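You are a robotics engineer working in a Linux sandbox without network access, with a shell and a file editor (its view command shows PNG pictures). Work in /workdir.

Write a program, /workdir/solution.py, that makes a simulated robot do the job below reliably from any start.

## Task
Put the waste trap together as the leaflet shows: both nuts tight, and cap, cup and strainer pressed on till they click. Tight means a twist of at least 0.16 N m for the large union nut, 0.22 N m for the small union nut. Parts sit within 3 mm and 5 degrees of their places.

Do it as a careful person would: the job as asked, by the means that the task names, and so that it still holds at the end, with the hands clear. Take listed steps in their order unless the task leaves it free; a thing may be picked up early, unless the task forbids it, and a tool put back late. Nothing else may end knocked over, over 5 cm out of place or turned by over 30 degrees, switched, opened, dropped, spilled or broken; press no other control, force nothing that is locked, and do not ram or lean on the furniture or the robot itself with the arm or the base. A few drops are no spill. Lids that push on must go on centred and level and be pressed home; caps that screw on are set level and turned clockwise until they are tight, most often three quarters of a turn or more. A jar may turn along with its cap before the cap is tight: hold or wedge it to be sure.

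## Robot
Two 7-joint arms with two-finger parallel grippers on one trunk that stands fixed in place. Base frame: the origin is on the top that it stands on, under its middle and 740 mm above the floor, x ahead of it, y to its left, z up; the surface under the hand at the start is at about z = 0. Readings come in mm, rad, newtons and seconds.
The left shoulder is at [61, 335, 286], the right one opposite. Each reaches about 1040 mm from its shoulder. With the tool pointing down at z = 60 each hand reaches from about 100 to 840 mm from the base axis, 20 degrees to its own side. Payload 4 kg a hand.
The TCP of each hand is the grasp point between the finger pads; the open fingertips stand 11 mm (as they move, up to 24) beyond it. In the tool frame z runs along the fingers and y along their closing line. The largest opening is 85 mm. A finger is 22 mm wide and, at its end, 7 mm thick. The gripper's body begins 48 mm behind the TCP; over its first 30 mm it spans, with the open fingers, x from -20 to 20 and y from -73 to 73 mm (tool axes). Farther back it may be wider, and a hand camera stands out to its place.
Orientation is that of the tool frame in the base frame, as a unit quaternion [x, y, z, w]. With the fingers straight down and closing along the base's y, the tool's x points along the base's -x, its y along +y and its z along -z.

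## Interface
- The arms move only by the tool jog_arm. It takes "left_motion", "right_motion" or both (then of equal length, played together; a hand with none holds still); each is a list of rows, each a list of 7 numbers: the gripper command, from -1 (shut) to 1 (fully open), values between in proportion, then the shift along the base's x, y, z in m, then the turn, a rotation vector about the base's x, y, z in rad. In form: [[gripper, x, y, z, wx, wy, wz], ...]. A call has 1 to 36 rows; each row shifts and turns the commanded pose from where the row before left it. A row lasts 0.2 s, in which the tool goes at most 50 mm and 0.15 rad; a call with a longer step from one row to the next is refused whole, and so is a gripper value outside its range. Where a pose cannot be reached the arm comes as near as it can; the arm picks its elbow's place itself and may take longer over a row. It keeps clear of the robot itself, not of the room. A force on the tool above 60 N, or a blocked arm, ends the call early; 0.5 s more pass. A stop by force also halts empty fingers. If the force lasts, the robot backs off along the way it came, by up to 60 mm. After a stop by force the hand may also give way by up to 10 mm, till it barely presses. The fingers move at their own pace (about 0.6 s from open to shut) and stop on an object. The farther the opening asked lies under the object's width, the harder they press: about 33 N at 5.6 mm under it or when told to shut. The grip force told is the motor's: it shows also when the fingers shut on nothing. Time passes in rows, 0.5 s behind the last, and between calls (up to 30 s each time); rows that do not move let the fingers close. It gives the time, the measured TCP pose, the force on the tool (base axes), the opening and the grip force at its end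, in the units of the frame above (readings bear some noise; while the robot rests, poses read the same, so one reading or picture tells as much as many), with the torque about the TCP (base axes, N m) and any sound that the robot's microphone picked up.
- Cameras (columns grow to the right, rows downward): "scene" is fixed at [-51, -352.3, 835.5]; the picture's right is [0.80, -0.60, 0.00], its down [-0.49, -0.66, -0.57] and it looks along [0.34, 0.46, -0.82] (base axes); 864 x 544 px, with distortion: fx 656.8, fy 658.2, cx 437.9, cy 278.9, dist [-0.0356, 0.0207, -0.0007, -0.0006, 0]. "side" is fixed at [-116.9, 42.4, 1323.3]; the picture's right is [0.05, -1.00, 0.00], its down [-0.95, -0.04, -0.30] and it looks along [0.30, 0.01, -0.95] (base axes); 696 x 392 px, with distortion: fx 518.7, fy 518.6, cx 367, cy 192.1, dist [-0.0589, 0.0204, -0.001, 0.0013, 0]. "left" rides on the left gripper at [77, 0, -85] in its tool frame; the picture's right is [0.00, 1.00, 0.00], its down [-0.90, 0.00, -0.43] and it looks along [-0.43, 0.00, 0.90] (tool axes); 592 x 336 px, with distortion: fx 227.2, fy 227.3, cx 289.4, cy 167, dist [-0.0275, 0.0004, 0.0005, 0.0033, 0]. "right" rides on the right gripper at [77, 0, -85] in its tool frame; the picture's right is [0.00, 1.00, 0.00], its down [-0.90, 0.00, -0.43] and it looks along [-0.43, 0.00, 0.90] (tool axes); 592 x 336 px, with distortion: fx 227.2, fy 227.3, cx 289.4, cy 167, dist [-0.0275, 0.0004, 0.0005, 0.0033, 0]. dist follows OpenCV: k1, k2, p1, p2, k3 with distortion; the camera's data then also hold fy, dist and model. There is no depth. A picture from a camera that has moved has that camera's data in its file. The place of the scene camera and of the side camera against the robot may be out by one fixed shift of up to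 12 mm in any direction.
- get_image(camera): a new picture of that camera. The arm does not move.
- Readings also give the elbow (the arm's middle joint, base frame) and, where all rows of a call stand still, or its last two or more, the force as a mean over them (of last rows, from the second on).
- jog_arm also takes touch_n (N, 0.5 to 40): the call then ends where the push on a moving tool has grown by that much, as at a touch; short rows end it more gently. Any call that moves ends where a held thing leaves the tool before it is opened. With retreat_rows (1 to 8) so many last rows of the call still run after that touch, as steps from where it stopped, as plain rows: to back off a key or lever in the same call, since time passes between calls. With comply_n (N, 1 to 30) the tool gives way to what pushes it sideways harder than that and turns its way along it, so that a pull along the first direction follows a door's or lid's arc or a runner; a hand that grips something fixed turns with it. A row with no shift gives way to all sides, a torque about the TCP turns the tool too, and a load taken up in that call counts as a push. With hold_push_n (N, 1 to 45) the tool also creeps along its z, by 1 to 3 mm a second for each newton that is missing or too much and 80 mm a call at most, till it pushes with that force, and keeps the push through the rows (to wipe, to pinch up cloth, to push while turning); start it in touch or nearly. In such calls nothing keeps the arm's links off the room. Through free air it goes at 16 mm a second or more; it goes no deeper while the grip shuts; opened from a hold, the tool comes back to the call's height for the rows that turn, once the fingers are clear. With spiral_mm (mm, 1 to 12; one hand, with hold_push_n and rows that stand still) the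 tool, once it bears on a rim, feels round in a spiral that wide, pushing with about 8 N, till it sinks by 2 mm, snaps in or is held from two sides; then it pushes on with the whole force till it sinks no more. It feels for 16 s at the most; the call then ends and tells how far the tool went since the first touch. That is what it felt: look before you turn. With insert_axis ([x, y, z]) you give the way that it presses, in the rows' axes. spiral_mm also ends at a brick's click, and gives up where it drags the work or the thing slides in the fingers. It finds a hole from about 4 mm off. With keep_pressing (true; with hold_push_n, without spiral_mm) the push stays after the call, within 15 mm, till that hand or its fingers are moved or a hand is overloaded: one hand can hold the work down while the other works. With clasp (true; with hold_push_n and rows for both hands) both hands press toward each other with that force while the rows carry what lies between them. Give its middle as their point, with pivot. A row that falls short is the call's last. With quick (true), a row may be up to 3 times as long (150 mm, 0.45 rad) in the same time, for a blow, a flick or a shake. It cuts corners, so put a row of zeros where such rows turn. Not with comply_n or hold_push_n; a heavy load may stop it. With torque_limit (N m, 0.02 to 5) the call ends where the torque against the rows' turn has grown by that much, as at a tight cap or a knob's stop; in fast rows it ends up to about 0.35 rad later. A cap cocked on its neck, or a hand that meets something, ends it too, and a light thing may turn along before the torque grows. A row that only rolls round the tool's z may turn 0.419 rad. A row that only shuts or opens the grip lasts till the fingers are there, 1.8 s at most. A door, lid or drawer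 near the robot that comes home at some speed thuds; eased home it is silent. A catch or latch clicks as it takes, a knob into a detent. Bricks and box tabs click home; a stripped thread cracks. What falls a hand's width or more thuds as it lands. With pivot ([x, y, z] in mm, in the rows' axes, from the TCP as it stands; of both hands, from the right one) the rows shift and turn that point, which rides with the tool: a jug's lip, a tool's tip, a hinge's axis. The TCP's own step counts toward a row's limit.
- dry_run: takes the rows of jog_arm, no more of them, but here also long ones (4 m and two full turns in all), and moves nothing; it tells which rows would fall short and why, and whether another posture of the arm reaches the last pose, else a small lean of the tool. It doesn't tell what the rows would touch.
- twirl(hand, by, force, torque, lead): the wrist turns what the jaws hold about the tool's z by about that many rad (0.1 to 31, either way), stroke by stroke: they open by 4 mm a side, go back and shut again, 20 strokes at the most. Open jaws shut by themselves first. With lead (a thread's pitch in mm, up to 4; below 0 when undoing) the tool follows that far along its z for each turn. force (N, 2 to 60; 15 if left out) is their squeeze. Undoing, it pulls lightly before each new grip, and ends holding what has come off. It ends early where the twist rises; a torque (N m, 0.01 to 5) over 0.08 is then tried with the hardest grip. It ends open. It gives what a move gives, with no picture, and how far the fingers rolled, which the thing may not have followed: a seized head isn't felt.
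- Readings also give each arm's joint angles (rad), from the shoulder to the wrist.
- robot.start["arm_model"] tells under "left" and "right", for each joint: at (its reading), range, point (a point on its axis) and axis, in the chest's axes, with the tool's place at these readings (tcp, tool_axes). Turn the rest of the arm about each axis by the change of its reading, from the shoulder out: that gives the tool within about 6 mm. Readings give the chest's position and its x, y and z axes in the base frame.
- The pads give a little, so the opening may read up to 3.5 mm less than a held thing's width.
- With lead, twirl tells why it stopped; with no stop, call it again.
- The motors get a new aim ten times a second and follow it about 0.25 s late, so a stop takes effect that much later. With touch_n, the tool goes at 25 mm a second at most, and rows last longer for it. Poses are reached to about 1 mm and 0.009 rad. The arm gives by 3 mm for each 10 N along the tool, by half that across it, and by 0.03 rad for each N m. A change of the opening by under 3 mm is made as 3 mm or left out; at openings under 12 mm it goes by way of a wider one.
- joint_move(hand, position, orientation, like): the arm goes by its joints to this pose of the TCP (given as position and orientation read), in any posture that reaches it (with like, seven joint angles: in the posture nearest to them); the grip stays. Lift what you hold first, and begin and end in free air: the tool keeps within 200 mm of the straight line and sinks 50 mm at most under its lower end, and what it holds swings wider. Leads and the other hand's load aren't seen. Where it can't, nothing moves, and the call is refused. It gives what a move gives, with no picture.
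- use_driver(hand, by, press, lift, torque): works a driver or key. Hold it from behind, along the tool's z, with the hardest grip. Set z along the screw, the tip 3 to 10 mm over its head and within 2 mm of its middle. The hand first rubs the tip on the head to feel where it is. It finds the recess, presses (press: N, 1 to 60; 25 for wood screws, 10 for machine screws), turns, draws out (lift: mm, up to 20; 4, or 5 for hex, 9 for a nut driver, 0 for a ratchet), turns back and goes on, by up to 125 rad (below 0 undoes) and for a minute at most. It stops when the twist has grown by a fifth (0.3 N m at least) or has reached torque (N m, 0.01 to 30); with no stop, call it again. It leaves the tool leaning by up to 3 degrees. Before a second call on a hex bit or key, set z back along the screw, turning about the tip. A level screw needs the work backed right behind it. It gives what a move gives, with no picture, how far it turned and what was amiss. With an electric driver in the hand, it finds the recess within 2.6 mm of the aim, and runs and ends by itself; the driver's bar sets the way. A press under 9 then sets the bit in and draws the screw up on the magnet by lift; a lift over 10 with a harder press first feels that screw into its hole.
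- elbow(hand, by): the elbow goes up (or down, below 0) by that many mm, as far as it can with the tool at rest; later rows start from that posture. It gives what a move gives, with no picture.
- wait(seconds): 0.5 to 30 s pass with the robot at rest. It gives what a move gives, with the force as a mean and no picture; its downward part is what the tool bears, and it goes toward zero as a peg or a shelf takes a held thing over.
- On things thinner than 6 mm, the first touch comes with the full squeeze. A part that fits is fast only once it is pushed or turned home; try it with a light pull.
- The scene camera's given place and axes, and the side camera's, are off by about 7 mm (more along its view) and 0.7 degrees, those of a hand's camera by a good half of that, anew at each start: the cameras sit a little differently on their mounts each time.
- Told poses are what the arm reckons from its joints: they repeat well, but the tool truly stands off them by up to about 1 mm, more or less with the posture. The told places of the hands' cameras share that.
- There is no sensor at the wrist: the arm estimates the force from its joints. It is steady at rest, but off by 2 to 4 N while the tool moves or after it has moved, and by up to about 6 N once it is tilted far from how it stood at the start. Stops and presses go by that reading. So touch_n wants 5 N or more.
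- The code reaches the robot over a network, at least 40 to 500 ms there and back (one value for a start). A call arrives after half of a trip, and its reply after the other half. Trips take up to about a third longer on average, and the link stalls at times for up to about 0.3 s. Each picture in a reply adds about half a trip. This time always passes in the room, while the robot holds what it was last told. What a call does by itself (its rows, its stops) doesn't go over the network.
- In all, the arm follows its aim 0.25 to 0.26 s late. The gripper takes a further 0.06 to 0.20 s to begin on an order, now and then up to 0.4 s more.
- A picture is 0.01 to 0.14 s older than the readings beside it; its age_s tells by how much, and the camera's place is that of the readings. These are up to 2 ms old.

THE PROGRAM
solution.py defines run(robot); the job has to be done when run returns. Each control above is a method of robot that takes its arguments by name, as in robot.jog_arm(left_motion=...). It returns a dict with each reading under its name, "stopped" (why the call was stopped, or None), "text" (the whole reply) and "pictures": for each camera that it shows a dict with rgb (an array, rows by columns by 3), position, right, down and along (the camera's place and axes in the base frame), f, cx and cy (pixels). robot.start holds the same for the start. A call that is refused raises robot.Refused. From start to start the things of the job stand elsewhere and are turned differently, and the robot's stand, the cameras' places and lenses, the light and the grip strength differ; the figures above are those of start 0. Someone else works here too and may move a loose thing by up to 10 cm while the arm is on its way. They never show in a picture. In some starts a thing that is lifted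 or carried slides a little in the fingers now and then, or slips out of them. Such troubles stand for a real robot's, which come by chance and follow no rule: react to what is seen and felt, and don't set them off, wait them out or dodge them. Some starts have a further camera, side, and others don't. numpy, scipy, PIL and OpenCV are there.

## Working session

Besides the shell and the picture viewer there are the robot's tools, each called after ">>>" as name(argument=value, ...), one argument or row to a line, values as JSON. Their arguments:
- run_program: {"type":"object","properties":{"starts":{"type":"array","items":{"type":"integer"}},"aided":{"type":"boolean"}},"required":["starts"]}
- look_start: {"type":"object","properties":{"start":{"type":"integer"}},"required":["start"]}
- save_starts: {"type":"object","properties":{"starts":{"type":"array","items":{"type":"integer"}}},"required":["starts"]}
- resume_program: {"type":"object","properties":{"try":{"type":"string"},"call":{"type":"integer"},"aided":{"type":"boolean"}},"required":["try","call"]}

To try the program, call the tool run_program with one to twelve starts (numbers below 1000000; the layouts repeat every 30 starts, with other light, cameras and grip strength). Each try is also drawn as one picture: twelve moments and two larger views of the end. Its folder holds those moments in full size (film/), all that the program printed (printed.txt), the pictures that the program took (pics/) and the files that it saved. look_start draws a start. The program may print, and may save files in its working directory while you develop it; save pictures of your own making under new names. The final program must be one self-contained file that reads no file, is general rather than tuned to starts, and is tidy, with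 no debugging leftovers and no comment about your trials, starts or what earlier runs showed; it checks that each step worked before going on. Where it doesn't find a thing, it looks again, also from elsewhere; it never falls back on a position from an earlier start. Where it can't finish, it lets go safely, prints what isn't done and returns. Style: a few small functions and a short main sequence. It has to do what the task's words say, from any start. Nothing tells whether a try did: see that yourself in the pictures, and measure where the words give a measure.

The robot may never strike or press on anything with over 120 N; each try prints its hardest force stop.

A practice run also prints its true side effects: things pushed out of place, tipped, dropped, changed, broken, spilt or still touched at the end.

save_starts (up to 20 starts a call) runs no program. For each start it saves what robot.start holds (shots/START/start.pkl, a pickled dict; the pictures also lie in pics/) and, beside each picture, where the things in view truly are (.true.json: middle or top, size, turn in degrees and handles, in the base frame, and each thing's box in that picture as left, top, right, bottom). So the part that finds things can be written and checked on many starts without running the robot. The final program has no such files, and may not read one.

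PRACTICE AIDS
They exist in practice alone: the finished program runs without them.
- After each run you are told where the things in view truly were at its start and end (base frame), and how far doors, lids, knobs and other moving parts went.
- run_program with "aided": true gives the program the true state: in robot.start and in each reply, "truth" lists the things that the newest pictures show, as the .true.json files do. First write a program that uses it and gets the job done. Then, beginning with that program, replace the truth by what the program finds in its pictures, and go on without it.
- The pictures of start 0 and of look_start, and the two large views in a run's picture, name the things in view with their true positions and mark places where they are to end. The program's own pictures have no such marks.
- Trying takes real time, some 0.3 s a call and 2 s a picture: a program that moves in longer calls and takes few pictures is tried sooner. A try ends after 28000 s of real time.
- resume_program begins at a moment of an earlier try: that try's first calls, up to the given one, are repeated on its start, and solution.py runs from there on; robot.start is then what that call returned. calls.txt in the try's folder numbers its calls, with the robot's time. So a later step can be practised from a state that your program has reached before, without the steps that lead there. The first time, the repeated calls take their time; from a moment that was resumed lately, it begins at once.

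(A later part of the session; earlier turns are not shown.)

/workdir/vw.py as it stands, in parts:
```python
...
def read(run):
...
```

```bash
cd /workdir; cat src/f_plan.py; cat hooks.py batch.py dev.py wrapper.py
```

```text
# ---------------------------------------------------------------- choosing how to hold and to place

Grasp = namedtuple('Grasp', 'cost arm grip position rotation opening')
APPROACH = 55  # how far back along the fingers a grasp begins
SLACK = 10  # how much wider than a part the fingers open to let it go
REGRASP = 20  # the cost of setting a part down to take it anew


def crowding(points, bodies):
    """A cost that grows as the points come near the bodies' solids and is infinite where they touch."""
    nearest = gaps(points, bodies)
    return 2 * np.exp(-nearest / 4).sum() if nearest.min() > 0.6 else np.inf


def swept(position, rotation, opening):
    """The points that the hand passes on its way down and along its fingers to a pose."""
    way = [-back * rotation[:, 2] + up * Z for back, up in ((0, 0), (12, 0), (30, 0), (APPROACH, 0), (APPROACH, 40), (0, 40))]
    return (position + np.array(way)[:, None] + hand_points(round(opening)) @ rotation.T).reshape(-1, 3)


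def holding(held, centre, tilt=0):
    """Tool poses, one for each heading, that put a held body's centre there and give it that tilt."""
    rotations = upright_tool(HEADINGS)
    axes = rotations @ held.axis
    rotations = turn(swing(axes, np.sin(tilt) * unit(axes * [1, 1, 0]) + np.cos(tilt) * Z)) @ rotations
    return centre - rotations @ held.centre, rotations


def best_pose(arm, positions, rotations, opening, bodies, rise=APPROACH):
    """The pose that suits the arm best and that the open hand can reach and leave, as (cost, position, rotation)."""
    costs = (arm.strain(positions, rotations) + arm.strain(positions + rise * Z, rotations)
             + 0.05 * arm.effort(positions, rotations) + np.where(rotations[:, 2, 2] < -0.45, 0, np.inf))
    best, cost = cheapest(costs, lambda i: crowding(swept(positions[i], rotations[i], opening), bodies))
    return cost, positions[best or 0], rotations[best or 0]


def hover_height(scene, part):
    """How far above its seat a part is held while it is lined up."""
    return scene.top() + 22 + part.shape.half - part.seat[2]


def plan_placing(scene, arm, part, held):
    return best_pose(arm, *holding(held, scene.seat(part).centre + part.travel * Z), part.grip.width + SLACK,
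                     scene.obstacles(part), hover_height(scene, part))


def plan_sighting(scene, part, position, rotation):
    """A place near the one over the seat from which the camera sees the seat past the hand and its load."""
    arm, ahead = scene.arm, unit(rotation[:, 0] * [1, 1, 0])
    probes = scene.seat(part).centre + (part.travel - part.shape.half) * Z + part.shape.radius * CIRCLE
    probes[:, 2] = np.maximum(probes[:, 2], 113)
    places = position + lattice([0, -25, -50], [0, -30, 30]) @ [ahead, np.cross(Z, ahead)]

    def drawback(i):
        if gaps(places[i] + arm.points(0) @ rotation.T, scene.obstacles()).min() < 10:
            return np.inf
        hand = [Body(gripper(arm.opening), places[i], rotation), arm.held.carried(places[i], rotation)]
        return 4 * hidden(places[i] + rotation @ CAMERA, probes, hand).mean()

    costs = norm(places - position) / 50 + arm.strain(places, np.tile(rotation, (len(places), 1, 1)))
    return places[np.argmin([cost + drawback(i) for i, cost in enumerate(costs)])]


def grasp_poses(part, grip, body):
    """Tool poses all round a part, with their openings and what speaks against them."""
    spins, pitches, walls, depths, slacks = lattice(
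        HEADINGS, grip.pitches, sorted({grip.wall, -grip.wall}), [1, 0.55] if grip.beyond else [1], [16, 8]).T
    level = unit(np.cross(Z, body.axis) + 1e-6 * Y)
    rotations = np.c_[np.cross(level, body.axis), level, body.axis] @ upright_tool(spins) @ turn(pitches[:, None] * Y)
    corners = 0 * spins if grip.beyond else 11 * np.sign(pitches)
    offsets = np.c_[corners, walls, grip.beyond * depths - fingertip(grip.width)]
    positions = body.centre + (grip.height - part.shape.half) * body.axis + np.einsum('nij,nj->ni', rotations, offsets)
    slants = angle_between(rotations[..., 2], -Z)
    costs = (4 * abs(pitches) + 1.5 * slants + 3 * abs(rotations[:, 2, 1]) + 3 * (1 - depths) + (16 - slacks) / 8
             + np.where(slants < 1, 0, np.inf))
    return positions, rotations, grip.span + slacks, costs


def grasps_with(scene, part, grip, body):
    """For each arm, the best way to take a part that lies so with that grip."""
    others = scene.obstacles(part)
    positions, rotations, openings, costs = grasp_poses(part, grip, body)

    @lru_cache(None)
    def placing(arm, centre, axis):
        detour = REGRASP + 15 * max(0, np.arccos(-axis[2]) - 1)
        return min(detour, plan_placing(scene, arm, part, part.at(centre, np.array(axis)))[0] if grip is part.grip else np.inf)

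    def surcharge(arm, i):
        position, rotation = positions[i], rotations[i]
        coming = swept(position, rotation, openings[i])
        near, shut = (position + hand_points(round(width + 4)) @ rotation.T for width in (grip.span, grip.width))
        cost = crowding(np.vstack([coming, shut]), others) + 0.3 * crowding(np.vstack([coming, near]), [body])
        centre, axis = (body.centre - position) @ rotation, body.axis @ rotation
        return cost if cost == np.inf else cost + placing(arm, tuple(centre.round()), tuple(axis.round(2)))

    for arm in scene.arms:
        reach = arm.strain(positions, rotations) + arm.strain(positions - APPROACH * rotations[..., 2], rotations)
        change = 1.5 * (arm is not scene.arm) + 0.05 * arm.effort(positions, rotations)
        best, cost = cheapest(costs + reach + change, lambda i: surcharge(arm, i))
        if best is not None:
            yield Grasp(cost, arm, grip, positions[best], rotations[best], openings[best])


def best_grasp(scene, part, body):
    """The best way to take a part, if at all possible so that it can go straight onto the trap, or None."""
    grasps = list(grasps_with(scene, part, part.grip, body))
    if part.spare and all(grasp.cost > REGRASP for grasp in grasps):
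        grasps += grasps_with(scene, part, part.spare, body)
    return min(grasps, key=lambda grasp: grasp.cost, default=None)


def plan_grasp(scene, part):
    grasp = best_grasp(scene, part, scene.loose[part])
    if grasp is None:
        raise Mishap('the fingers find no room round it')
    return grasp


def free_spots(scene, part):
    """Level spots for a part on the board or the table, the roomy and near ones first."""
    spots, rim = [], (part.shape.reach + 12) * CIRCLE
    for spot in lattice(np.arange(230, 460, 28.), np.arange(-330, 360, 28.), LEVELS[:2]):
        if ((scene.props[0].distance(spot * [1, 1, 0] + rim + 4 * Z) < 0) == (spot[2] > 0)).all():
            room = gaps(spot + rim + 20 * Z, scene.things(part)).min()
            spots += [(norm(spot - scene.arm.position) / 4 - min(room, 80), spot)] * int(room > 15)
    return [spot for _, spot in sorted(spots, key=lambda each: each[0])]


def plan_parking(scene, part):
    """Where to set the held part down so that it can best be taken again, as the tool's pose and the part's.

    It goes upright if the hand allows, else so tilted that it falls upright, else on its side.
    """
    arm, spots, choices = scene.arm, free_spots(scene, part), []
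    for tilt in [0, 0.5, np.pi / 2] if part.shape.half < part.shape.radius else [0, np.pi / 2]:
        for spot in spots:
            centre = spot + part.depth([0, 0, np.cos(tilt)]) * Z
            cost, position, rotation = best_pose(arm, *holding(arm.held, centre, tilt), arm.hold.span + SLACK, scene.obstacles(part))
            if cost < 6:
                body = arm.held.carried(position, rotation) if tilt > 1 else part.at(spot + part.shape.half * Z)
                grasp = best_grasp(scene, part, body)
                choices.append((cost + (grasp.cost if grasp else 99), position, rotation, body))
                if len(choices) > 9 or grasp and grasp.cost < REGRASP:
                    break
        if choices:
            return min(choices, key=lambda choice: choice[0])[1:]
    raise Mishap('there is no free spot to set it down')
import functools, traceback, inspect as _inspect
_LOG=open('log.txt','w',buffering=1); _PK=open('views.pkl','wb'); _S=dict(t=0,stack=[],n=0,truth={},scene=None,part=None,calls=0)
def log(*a): print(f"{_S['t']:6.1f}",' '*len(_S['stack']),*a,file=_LOG)
def _fmt(x):
    if isinstance(x,Part): return NAME[x]
    if isinstance(x,Body): return f'<{x.centre.round(1)} t{tiltof(x)}>'
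    if isinstance(x,Grasp): return f'G({x.arm.side} {x.position.round(1)} slant {np.degrees(angle_between(x.rotation[:,2],-Z)):.0f} open {x.opening:.0f} span {x.grip.span} h {x.grip.height} cost {x.cost:.1f} {x.arm.postures(x.position[None],x.rotation[None])[0]})'
    if isinstance(x,(tuple,)): return '('+', '.join(map(_fmt,x))+')'
    if isinstance(x,(float,np.floating)): return f'{x:.2f}'
    if isinstance(x,(bool,np.bool_,int,str)): return str(x)
    if isinstance(x,np.ndarray) and x.size<=9: return str(x.round(1).ravel())
    if isinstance(x,dict): return '{'+', '.join(f'{_fmt(k)}:{_fmt(v)}' for k,v in x.items())+'}'
    return ''
def _save(sc,part):
    pose=lambda b:(b.centre,b.rotation)
    pickle.dump(dict(trap=pose(sc.trap),props=[pose(b) for b in sc.props],loose={NAME[p]:pose(b) for p,b in sc.loose.items()},done=[NAME[p] for p in sc.done],mounts=[a.mount for a in sc.arms],arm=sc.arms.index(sc.arm)),open(f'state_{NAME[part]}.pkl','wb'))
def restore(robot,run,name):
    d=pickle.load(open(f'/workdir/runs/{run}/state_{name}.pkl','rb')); robot.start=robot.wait(seconds=0.5); sc=Scene(robot)
    sc.trap=TRAP.at(*d['trap']); sc.props=[B.at(*x) for B,x in zip((BOARD,LEAFLET),d['props'])]; sc.arm=sc.arms[d['arm']]
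    for a,m in zip(sc.arms,d['mounts']): a.mount[:]=m
    for n in d['done']: sc.loose[SHORT[n]]=0; sc.finish(SHORT[n])
    sc.loose={SHORT[n]:SHORT[n].model.at(*x) for n,x in d['loose'].items()}
    return sc
def resume(robot,run,name,last='strainer'):
    sc=restore(robot,run,name)
    for p in PARTS[PARTS.index(SHORT[name]):PARTS.index(SHORT[last])+1]:
        if not install(sc,p): break
    sc.use(None); print('done',[NAME[p] for p in sc.done])
def _wrap(f,name,enter=True):
    @functools.wraps(f)
    def g(*a,**k):
        for x in a:
            if isinstance(x,Scene): _S['scene']=x
            if isinstance(x,Part) and name=='install': _S['part']=x; _save(_S['scene'],x)
        if enter: log('>',name,*[s for s in map(_fmt,a) if s],f"[call {_S['calls']}]")
        _S['stack'].append(name)
        try: r=f(*a,**k)
        except Mishap as e: _S['stack'].pop(); log('!',name,e.args[0]); raise
        _S['stack'].pop()
        if _fmt(r): log('<',name,_fmt(r))
        return r
    return g
for _n in 'install advance recover pick_up put_on set_down line_up lower hook_on press screw square_up proof_twist'.split():
    if _n in globals(): globals()[_n]=_wrap(globals()[_n],_n)
for _n in 'plan_grasp find_parts in_the_way agreement plan_parking seated engaged'.split():
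    if _n in globals(): globals()[_n]=_wrap(globals()[_n],_n,False)
for _n in 'survey search calibrate confirm inspect track_trap track_rim'.split(): setattr(Scene,_n,_wrap(getattr(Scene,_n),_n))
Scene.offset=_wrap(Scene.offset,'offset',False)
_refine=refine
def refine(views,body,twists,spread,others=(),mount=None,search=True):
    r,q=_refine(views,body,twists,spread,others,mount,search)
    if 'find_parts' not in _S['stack'] and 'agreement' not in _S['stack']:
        log(f'refine v{[v.n for v in views][-4:]} solids {len(body.solids)} {_fmt(r)} d{(r.centre-body.centre).round(1)} rot{np.degrees(turns_between(body.rotation,r.rotation)).round(1)} q {q:.2f}','' if mount is None else mount*[1,1,1,57,57,57])
        pickle.dump(('fit',[v.n for v in views],list(_S['stack']),_S['part'] and NAME[_S['part']],len(body.solids),r.centre,r.rotation,q),_PK); _PK.flush()
    return r,q
_note=Arm.note
def _note2(self,reply):
    _note(self,reply); _S['t']=reply['time_s']; _S['reply']=reply; _S['calls']+=reply['time_s']>0
    if reply['time_s']>0 and not reply.get('pictures'):
        extra=[l[:160] for l in reply['text'].split('\n') if not l.startswith(('left_','right_','time_s','chest','left joints','right joints','truth','stops so far'))]
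        log('.',self.side[0],self.position,'f',np.array(reply[self.side+'_ft_force']),'mz',self.moment[2],'w',self.opening,self.squeeze,'q3 %.1f q7 %.1f'%(self.joints[2],self.joints[6]),extra or '')
    return reply
Arm.note=_note2
_look=Arm.look
def _look2(self):
    rb=self.robot
    class P:
        def get_image(_,**k): _S['reply']=rb.get_image(**k); _S['calls']+=1; return _S['reply']
    self.robot=P(); v=_look(self); self.robot=rb; v.n=_S['n']; _S['n']+=1; r=_S['reply']; T={t['name']:t for t in r.get('truth',[])}; _S['truth'].update(T)
    pickle.dump(('view',dict(n=v.n,tag=list(_S['stack']),part=_S['part'] and NAME[_S['part']],side=self.side,pic=r['pictures'][self.side],P=self.position,R=self.rotation,w=self.opening,truth=T,mount=self.mount.copy())),_PK); _PK.flush()
    t=_S['part'] and T.get(_S['part'].name); tr=T.get('bottle trap')
    log('view',v.n,t and (t['centre'],t['tilt']) or '',tr and ('trap',true_trap(tr).centre.round(1),tr['yaw']) or '')
    return v
Arm.look=_look2
_run=run
def run(robot):
    t=time.time()
    try: (globals().get('experiment') or _run)(robot)
    except Exception: log(traceback.format_exc()); print(traceback.format_exc()[-500:])
    print('sim',_S['t'],'real',round(time.time()-t),'cpu',round(time.process_time()),'views',_S['n'])
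exec(open('/workdir/dev.py').read().replace("/tmp/SRC.py","SRC.py"))
exec(open('/workdir/hooks.py').read())
TRIES=6
def experiment(robot):
    scene = Scene(robot)
    for arm in scene.arms: arm.unfold(*arm.parking())
    scene.survey()
    NEED={RED:HOSE,SMALL_NUT:RED,CAP:SMALL_NUT,BLUE:PIPE,LARGE_NUT:BLUE,CUP:LARGE_NUT,GASKET:CUP,STRAINER:GASKET}
    for part in PARTS:
        if part in NEED and NEED[part] not in scene.done: continue
        if not install(scene, part) and scene.arm.held: break
    scene.use(None)
    print('not done:', [NAME[part] for part in PARTS if part not in scene.done])
import pickle, glob, json, sys, time, os
os.environ.setdefault('OPENBLAS_NUM_THREADS','1')
SRC=''.join(open(f).read() for f in sorted(glob.glob('/workdir/src/*.py')))
open('/tmp/SRC.py','w').write(SRC)
exec(compile(SRC,'/tmp/SRC.py','exec'))
exec(open('/workdir/devtools.py').read())
exec(open('/workdir/dev.py').read().replace("/tmp/SRC.py","SRC.py"))
exec(open('/workdir/hooks.py').read())
```

```bash
cd /workdir; cat src/c_vision.py
```

```text
# ---------------------------------------------------------------- seeing

STANDING = np.eye(6)[[0, 1, 5]]  # the shifts and the turn that are open to a thing that stands level


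def ramp(values, low, high):
    return np.clip((values - low) / (high - low), 0, 1)


class View:
    """An undistorted picture of a hand camera, with the hand as it stood."""

    def __init__(self, picture, mount, hand):
        self.mount, self.hand = mount, hand
        self.lens = np.array([[picture['f'], 0, picture['cx']], [0, picture.get('fy', picture['f']), picture['cy']], [0, 0, 1]])
        self.told_eye = np.array(picture['position'], float)
        self.told_axes = Rotation.from_matrix(np.array([picture[k] for k in ('right', 'down', 'along')]).T).as_matrix()
        self.size = picture['rgb'].shape[1::-1]
        maps = cv2.initUndistortRectifyMap(self.lens, np.array(picture.get('dist', [0.0] * 5)), None, self.lens, self.size, cv2.CV_32F)
        self.rgb = cv2.remap(picture['rgb'], *maps, cv2.INTER_CUBIC, borderMode=cv2.BORDER_REPLICATE)
        self.smooth = cv2.GaussianBlur(self.rgb.astype(np.float32), (0, 0), 0.7)

    @property
    def eye(self):
        return self.told_eye + self.told_axes @ self.mount[:3]

    @property
    def axes(self):
        return self.told_axes @ turn(self.mount[3:])

    def project(self, points):
        rays = (points - self.eye) @ (self.axes @ self.lens.T)
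        return rays[..., :2] / np.maximum(rays[..., 2:], 1e-3)

    def shows(self, points, bodies):
        pixels = self.project(points)
        result = ((pixels > 4) & (pixels < np.subtract(self.size, 5))).all(1)
        result[result] = ~hidden(self.eye, points[result], [self.hand, *bodies])
        return result

    def colour(self, name):
        """How surely each pixel is of that colour, from 0 to 1."""
        logs = np.log(self.smooth + 8)
        red, blue = logs[..., 0] - logs[..., 1] - 0.04, logs[..., 2] - logs[..., 1] + 0.10
        if name == 'green':
            return ramp(-red - 0.3 * blue, 0.09, 0.19) * ramp(blue, 0.2, 0.1)
        if name == 'blue':
            return ramp(blue - red, 0.45, 0.9)
        if name == 'red':
            return ramp(red + 0.5 * blue, 0.3, 0.6)
        return ramp(0.47 * red + 0.88 * blue, -0.17, -0.09) * ramp(abs(red), 0.25, 0.13)

    def reddened(self):
        """The view with nothing in it but how red each pixel is."""
        view = copy(self)
        view.smooth = np.maximum(self.smooth[..., :1] - self.smooth[..., 1:2], 0).repeat(3, 2)
        return view

    @cached_property
    def grain(self):
        """Thin edges as complex numbers: the size tells how clear, the phase is twice the direction."""
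        gradient = (cv2.Sobel(self.smooth, -1, 1, 0) + 1j * cv2.Sobel(self.smooth, -1, 0, 1)) / 8
        power = (abs(gradient) ** 2).sum(2)
        crest = (power / (cv2.dilate(power, np.ones((3, 3))) + 1e-3)) ** 2
        edges = (gradient ** 2).sum(2) / (power + 7 ** 2) * crest * self.clear_of([])
        return 2 * ndimage.gaussian_filter(edges, 1.2).astype(np.complex64)

    def fit(self, part, centres, axes):
        """For many poses at once, how well the part's outline runs along the picture's edges."""
        sight = unit(self.eye - centres)
        across = unit(np.cross(axes, sight) + 1e-6)
        frames = np.stack([np.cross(across, axes), across, axes], 1)
        camera = self.axes @ self.lens.T
        looks = part.looks[np.rint(angle_between(axes, sight) / np.pi * (len(part.looks) - 1)).astype(int)]
        rays = looks @ (frames @ camera).astype(np.float32) + (((centres - self.eye) @ camera).astype(np.float32))[:, None]
        pixels, onward = np.split((rays[..., 0] + 1j * rays[..., 1]) / np.maximum(rays[..., 2], 1), 2, axis=1)
        along = (onward - pixels) ** 2
        index = np.ravel_multi_index(((pixels.imag + 0.5).astype(int), (pixels.real + 0.5).astype(int)), self.grain.shape, mode='clip')
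        return -((self.grain.ravel()[index] * along.conj()).real / (abs(along) + 1e-6)).mean(1)

    def clear_of(self, bodies):
        """1 where the picture shows neither the hand nor these bodies, else 0."""
        mask = np.ones(self.size[::-1], np.float32)
        for body in (self.hand, *bodies):
            for shape, centre, axes in body.placed():
                points = shape.outline((self.eye - centre) @ axes)[0] @ axes.T + centre
                pixels = self.project(points[(points - self.eye) @ self.axes[:, 2] > 10])
                if len(pixels):
                    cv2.fillConvexPoly(mask, cv2.convexHull(pixels.astype(np.int32)), 0)
        return cv2.erode(mask, np.ones((7, 7)))


class Volume:
    """For each cell of a box, the share of the views that show a colour where the cell lies."""

    def __init__(self, views, colour, low, high, cell, known=()):
        self.low, self.cell = np.array(low, float), cell
        columns, rows, levels = np.ceil((high - self.low) / cell).astype(int)
        votes = np.zeros((levels, rows, columns, 2), np.float32)
        for view in views:
            usable = view.clear_of(known)
            layers = np.dstack([view.colour(colour) * usable, usable]).astype(np.float32)
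            for level in range(levels):
                plane = view.lens @ view.axes.T @ np.c_[cell * X, cell * Y, self.low + level * cell * Z - view.eye]
                ahead = plane[2, 0] * np.arange(columns) + plane[2, 1] * np.arange(rows)[:, None] + plane[2, 2] > 20
                votes[level] += ahead[..., None] * cv2.warpPerspective(
                    layers, plane, (columns, rows), flags=cv2.INTER_LINEAR | cv2.WARP_INVERSE_MAP)
        self.share = np.ascontiguousarray(((votes[..., 0] + 0.25) / (votes[..., 1] + 0.5)).T)

    def match(self, template, centres, rotations):
        """For each pose, how much more the colour shows inside the template than round it."""
        points, weights = template
        cells = ((centres - self.low)[:, None] + points @ rotations.transpose(0, 2, 1)) / self.cell + 0.5
        index = np.ravel_multi_index(np.moveaxis(cells.astype(int), 2, 0), self.share.shape, mode='clip')
        return self.share.ravel()[index] ** 2 @ weights


def evolve(score, spread, rounds=8, count=500):
    """Random search round zero that narrows down on the offsets that score best."""
    mean, shape = np.zeros(len(spread)), np.diag(spread)
    for stage in np.linspace(1, 0, rounds):
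        trials = mean + RANDOM.standard_normal((count, len(spread))) @ shape.T
        trials[0] = mean
        elite = trials[np.argsort(-score(trials, stage))[:count // 10]]
        shape = np.linalg.cholesky(0.8 * np.cov(elite.T) + 0.15 * shape @ shape.T)
        mean = elite.mean(0)
    return mean


class Edges:
    """The picture edges across a body's outline, and how twists of the body or of the camera shift that outline."""
    STEP = 0.5

    def __init__(self, views, body, others, twists, with_mount, reach):
        self.offsets = np.arange(-reach, reach + 0.1, self.STEP)
        slopes, gradients = zip(*[self.measure(view, body, others, twists, with_mount) for view in views])
        self.slopes, gradient = np.vstack(slopes), np.vstack(gradients)
        before, here, after = np.roll(gradient, 1, 1), gradient, np.roll(gradient, -1, 1)
        self.strength = (here >= after) & (here > before) & (abs(self.offsets) < reach)
        self.strength = self.strength * here ** 2 / (here ** 2 + 9 ** 2)
        self.places = self.offsets + np.clip((before - after) / np.minimum(before - 2 * here + after, -1e-3), -1, 1) * self.STEP / 2

    def measure(self, view, body, others, twists, with_mount):
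        points, tangents = body.outline(view.eye)
        shown = view.shows(points, [body, *others])
        points, tangents = points[shown], tangents[shown]
        pixels = view.project(points)
        normals = unit(view.project(points + 0.1 * tangents) - pixels)[:, ::-1] * [1, -1]
        flows = [twist[:3] + np.cross(twist[3:], points - body.centre) for twist in twists]
        if with_mount:
            flows += [-axis + 0 * points for axis in view.told_axes.T]
            flows += [-np.cross(axis, points - view.eye) for axis in view.axes.T]
        slopes = [((view.project(points + 1e-4 * flow) - pixels) * normals).sum(1) * 1e4 for flow in flows]
        across = pixels[:, None] + np.r_[self.offsets[0] - self.STEP, self.offsets, self.offsets[-1] + self.STEP][:, None] * normals[:, None]
        colours = lookup(view.smooth, across[..., 0], across[..., 1])
        return np.array(slopes).T, norm(colours[:, 2:] - colours[:, :-2])

    def scores(self, trials, stage):
        blur = (0.7 + 1.3 * stage) / self.STEP
        keep = slice(None, None, len(self.slopes) // 1200 + 1)
        table = ndimage.gaussian_filter1d(self.strength[keep], blur, axis=1, mode='constant')
        columns = (trials @ self.slopes[keep].T - self.offsets[0]) / self.STEP
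        return lookup(table, columns, np.broadcast_to(np.arange(len(table)), columns.shape), cv2.BORDER_CONSTANT).mean(1) * blur * 2.5

    def nearest(self, step, width=0.8):
        """For each outline point, the edge that the step puts it near and how well that edge suits."""
        suit = self.strength * np.exp(-0.5 * ((self.places - (self.slopes @ step)[:, None]) / width) ** 2)
        best = np.arange(len(suit)), suit.argmax(1)
        return self.places[best], suit[best]


def refine(views, body, twists, spread, others=(), mount=None, search=True):
    """Fits the body's outline to the views' edges. Returns the body and the share of its outline that lies on edges."""
    spread, total = np.array(spread, float), np.zeros(len(spread))
    for reach in ([14, 5, 3] if search else [3, 3]):
        edges = Edges(views, body, others, twists, mount is not None, reach)
        if len(edges.slopes) < 15:
            return body, 0
        step = np.zeros(len(spread))
        if reach > 3:
            step = evolve(lambda trials, stage: edges.scores(trials, stage) - 0.002 * norm((total + trials) / spread) ** 2,
                          spread * (1 if reach > 5 else 0.3))
        for _ in range(6):
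            places, weights = edges.nearest(step)
            weighted = edges.slopes.T * weights
            step = np.linalg.solve(weighted @ edges.slopes + np.diag(spread ** -2), weighted @ places - total / spread ** 2)
        total += step
        twist = step[:len(twists)] @ twists
        body = body.moved(twist[:3], twist[3:])
        if mount is not None:
            mount += step[len(twists):]
    return body, edges.nearest(step, 0.6)[1].mean()


def find_standing(views, model, colour, levels):
    """Finds the board, the leaflet or the trap, which stand level, by where its colour shows at some heights."""
    volume = Volume(views, colour, (40, -520, levels[0]), (700, 580, levels[-1] + 4), 4)
    model = model.at(0 * Z, np.eye(3))
    layers = [template_of(model, model, (-160, -310, level), (190, 310, level), 7, 100) for level in levels]
    template = np.vstack([points for points, _ in layers]), np.hstack([weights for _, weights in layers]) / len(levels)

    def score(poses):
        return volume.match(template, poses * [1, 1, 0], turn(poses[:, 2:] * Z))

    poses = lattice(np.arange(130, 620, 14.), np.arange(-260, 330, 14.), np.arange(-np.pi, np.pi, 0.14))
    poses = poses[np.argsort(-np.concatenate([score(some) for some in np.array_split(poses, 30)]))[:8]]
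    poses = np.array([pose + evolve(lambda trials, _: score(pose + trials), [15, 15, 0.1], 6, 300) for pose in poses])
    x, y, yaw = poses[score(poses).argmax()]
    return model.at((x, y, 0), turn(yaw * Z))


def peaks_of(volume, plan, spacing, least, count):
    peaks = np.argwhere((plan == ndimage.maximum_filter(plan, int(spacing), mode='constant', cval=np.inf)) & (plan > least))
    return volume.low[:2] + volume.cell * peaks[np.argsort(-plan[tuple(peaks.T)])[:count]]


def seeds_in(volume, part):
    """Places where the volume holds a lump of about the part's size, or the form of the standing part."""
    size = part.shape.radius / volume.cell
    mass = ndimage.gaussian_filter(ramp(volume.share[:, :, 4:], 0.7, 0.9).sum(2), 0.7 * size)
    cells, form = np.argwhere(mass > 0.03), 0 * mass
    for some in np.array_split(cells, 20):
        places = np.c_[volume.low[:2] + volume.cell * some, np.full(len(some), part.shape.half)]
        form[tuple(some.T)] = np.max([volume.match(part.template, places + level * Z, np.eye(3)[None]) for level in LEVELS], 0)
    seeds = np.vstack([peaks_of(volume, form, size, 0.25, 3), peaks_of(volume, mass, 1.5 * size, 0.15, 12)])
    return [seed for i, seed in enumerate(seeds) if all(norm(seeds[:i] - seed) > 6)]


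def guesses_at(seed, part, views, volume, levels):
    """Poses of the part near a place, with its lowest point at about those levels, that suit the views, as (score, body)."""
    def poses(values):
        axes = unit(values[:, 3:])
        return values[:, :3] + part.depth(axes)[:, None] * Z, axes

    def score(values):
        centres, axes = poses(values)
        aloft = abs(values[:, 2] - np.clip(values[:, 2], min(levels) - 1, max(levels) + 1))
        edges = np.mean([view.fit(part, centres, axes) for view in views], 0)
        return edges + 0.5 * volume.match(part.template, centres, turn(swing(Z, axes))) - 0.03 * aloft

    trials = np.c_[seed + RANDOM.normal(0, 2 + 0.15 * part.shape.reach, (2400, 2)),
                   RANDOM.choice(levels, 2400), unit(RANDOM.normal(size=(2400, 3)))]
    trials[:400, 3:] = Z + RANDOM.normal(0, 0.15, (400, 3))
    trials[:, :2] += trials[:, 3:5] * RANDOM.uniform(-0.6, 0.6, (2400, 1)) * part.shape.half
    trials, found = trials[np.argsort(-score(trials))], []
    for _ in range(3):
        best = trials[0] + evolve(lambda steps, _: score(trials[0] + steps), [4, 4, 3, 0.2, 0.2, 0.2], 7, 150)
        trials = trials[trials[:, 3:] @ unit(best[3:]) < 0.85]
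        centres, axes = poses(best[None])
        found.append((score(best[None])[0], part.at(centres[0], axes[0])))
    return found


def best_views(views, place, others, count):
    """The views that show the surroundings of a place best."""
    probes = place + lattice([-20, 20], [-20, 20], [5, 25])
    worth = [view.shows(probes, others).mean() ** 3 / norm(view.eye - place) for view in views]
    return [views[i] for i in np.argsort(worth)[::-1][:count] if worth[i] > 0]


def refine_part(views, part, body, others, spread=(2, 2, 2, 0.12, 0.12)):
    twists = np.vstack([np.eye(6)[:3], np.c_[np.zeros((2, 3)), body.rotation.T[:2]]])
    body, quality = refine(views, body, twists, spread, others)
    if part is CAP and mouth_evidence(views, body, others) < 0:
        body = part.at(body.centre, -body.axis)
    return body, quality * min(1, 2 * coloured(views, part, body, others))


def mouth_evidence(views, cap, others):
    """Above zero if the cap's mouth is at the end where it is taken to be. The mouth shows darker than its rim."""
    evidence, bore = 0, CAP.shape.profile[0, 0]
    for view in views:
        end = np.sign((view.eye - cap.centre) @ cap.axis)
        rim, inner = (cap.point((bore + step) * CIRCLE + end * CAP.shape.half * Z) for step in (1.5, -1.8))
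        shown = view.shows(rim, others) & view.shows(inner, others)
        slant = abs(unit(view.eye - rim.mean(0)) @ cap.axis)
        if slant > 0.3 and shown.mean() > 0.5:
            outside, inside = (np.log(lookup(view.smooth, *view.project(ring[shown]).T) + 8).mean() for ring in (rim, inner))
            evidence += end * np.clip(0.3 + inside - outside, -0.3, 0.3) * (slant / norm(view.eye - cap.centre)) ** 2
    return evidence


def coloured(views, part, body, others):
    """The share of a part that shows in its colour."""
    inside, shares = body.point(part.inside), [0]
    for view in views:
        pixels = view.project(inside[view.shows(inside, others)])
        shares.extend(lookup(view.colour(part.colour), *pixels.T))
    return np.mean(shares)


def agreement(views, body, others):
    """The share of a body's outline that lies on the views' edges, if it may shift a little."""
    return refine(views, body, np.eye(6)[:3], [1, 1, 0.5], others, search=False)[1]


def poses_near(part, place, levels, views, others):
    """Fits of the part, in whatever way it may lie there, to close views of a place, as (body, quality)."""
    volume = Volume(views, part.colour, [*place[:2] - 70, min(levels) - 10], [*place[:2] + 70, max(levels) + 100], 2.5)
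    guesses = [guess for _, guess in guesses_at(place[:2], part, views, volume, levels)]
    return [refine_part(views, part, part.at(guess.centre, axis), others) for guess in guesses for axis in part.ways(guess.axis)]


def candidates_for(part, views, volume, others):
    """The likeliest poses of a part on the table, as (score, part, body)."""
    guesses = []
    for seed in seeds_in(volume, part):
        near = best_views(views, np.r_[seed, 15], others, 6)
        if len(near) > 1:
            guesses += [(*guess, near) for guess in guesses_at(seed, part, near[:4], volume, [*LEVELS, 8])]
    for score, guess, near in sorted(guesses, key=lambda each: -each[0])[:3]:
        for axis in part.ways(guess.axis):
            body, quality = refine_part(near, part, part.at(guess.centre, axis), others)
            yield 0.5 * score + quality, part, body


def find_parts(views, parts, low, high, known, others):
    """The poses of those parts that show in a box. A second round leaves out of the pictures what the first has found."""
    found = {}
    for least in (0.75, 0.62):
        missing, bodies = [part for part in parts if part not in found], list(found.values())
        volumes = {colour: Volume(views, colour, low, high, 2.5, bodies + known * (colour == 'neutral'))
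                   for colour in {part.colour for part in missing}}
        candidates = [each for part in missing for each in candidates_for(part, views, volumes[part.colour], others + bodies)]
        for score, part, body in sorted(candidates, key=lambda each: -each[0]):
            inside = body.point(part.inside)
            free = all(other.distance(inside).min() > -1 and norm(other.centre - body.centre) > 12 for other in found.values())
            if score > least and free and part not in found:
                found[part] = part.settled(body)
    return found
```

```bash
cd /workdir; cat src/*.py > /tmp/all.py; python -m pyflakes /tmp/all.py 2>&1 | head; python - <<'E'
import ast,builtins
src=open('/tmp/all.py').read(); t=ast.parse(src)
g={}
exec(compile(src,'all','exec'),g)
import symtable
def walk(s):
    for sym in s.get_symbols():
        if sym.is_global() and sym.is_referenced() and sym.get_name() not in g and not hasattr(builtins,sym.get_name()): print('undefined',s.get_name(),sym.get_name())
    for c in s.get_children(): walk(c)
walk(symtable.symtable(src,'all','exec'))
print('ok')
E
cp batch.py solution.py; cat lg lgp sm; ls runs | tail -3
```

```text
python3.13: No module named pyflakes
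undefined top self
undefined top part
ok
#!/bin/bash
# lg RUN FROM TO
awk -v a=$2 -v b=$3 '$1+0>=a && $1+0<=b' runs/$1/log.txt | sed "s/('trap', array(\(.*\)), \(.*\))/T\1 \2/; s/  */ /g; s/the force on the tool changed by as much as was asked/TOUCH/; s/the commanded pose is now the measured one/SYNC/" | cut -c1-${4:-190}
#!/bin/bash
# lgp RUN PART [lines] [width]
awk -v p="> install $2 " 'index($0,"> install ")&&f{exit} index($0,p){f=1} f' runs/$1/log.txt | sed "s/('trap', array(\(.*\)), \(.*\))/T\1 \2/; s/  */ /g; s/the force on the tool changed by as much as was asked/TOUCH/; s/the commanded pose is now the measured one/SYNC/; s/; the commanded pose now lies on the row's line, as far along as the tool got//; s/ q3 [-0-9.]* q7 [-0-9.]*//; s/stopped in row/row/; s/ (left hand)//; s/ (right hand)//" | cut -c1-${4:-170} | head -${3:-1000}
#!/bin/bash
# sm RUN PART: condensed
./lgp $1 $2 2000 ${4:-150} | grep -E "plan_grasp G|! |view|plan_parking|offset|find_parts|> (press|screw|hook_on|lower|search|survey|inspect)|left the tool|heard|Traceback" | awk '/ view /{k=$4 $5 $6 $7; if(k==p) next; p=k; sub(/ T\[.*/,"")} {print}' | grep -vE "! (advance|pick_up|put_on)" | head -${3:-60}
043_start85
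043_start87
043_start89
```

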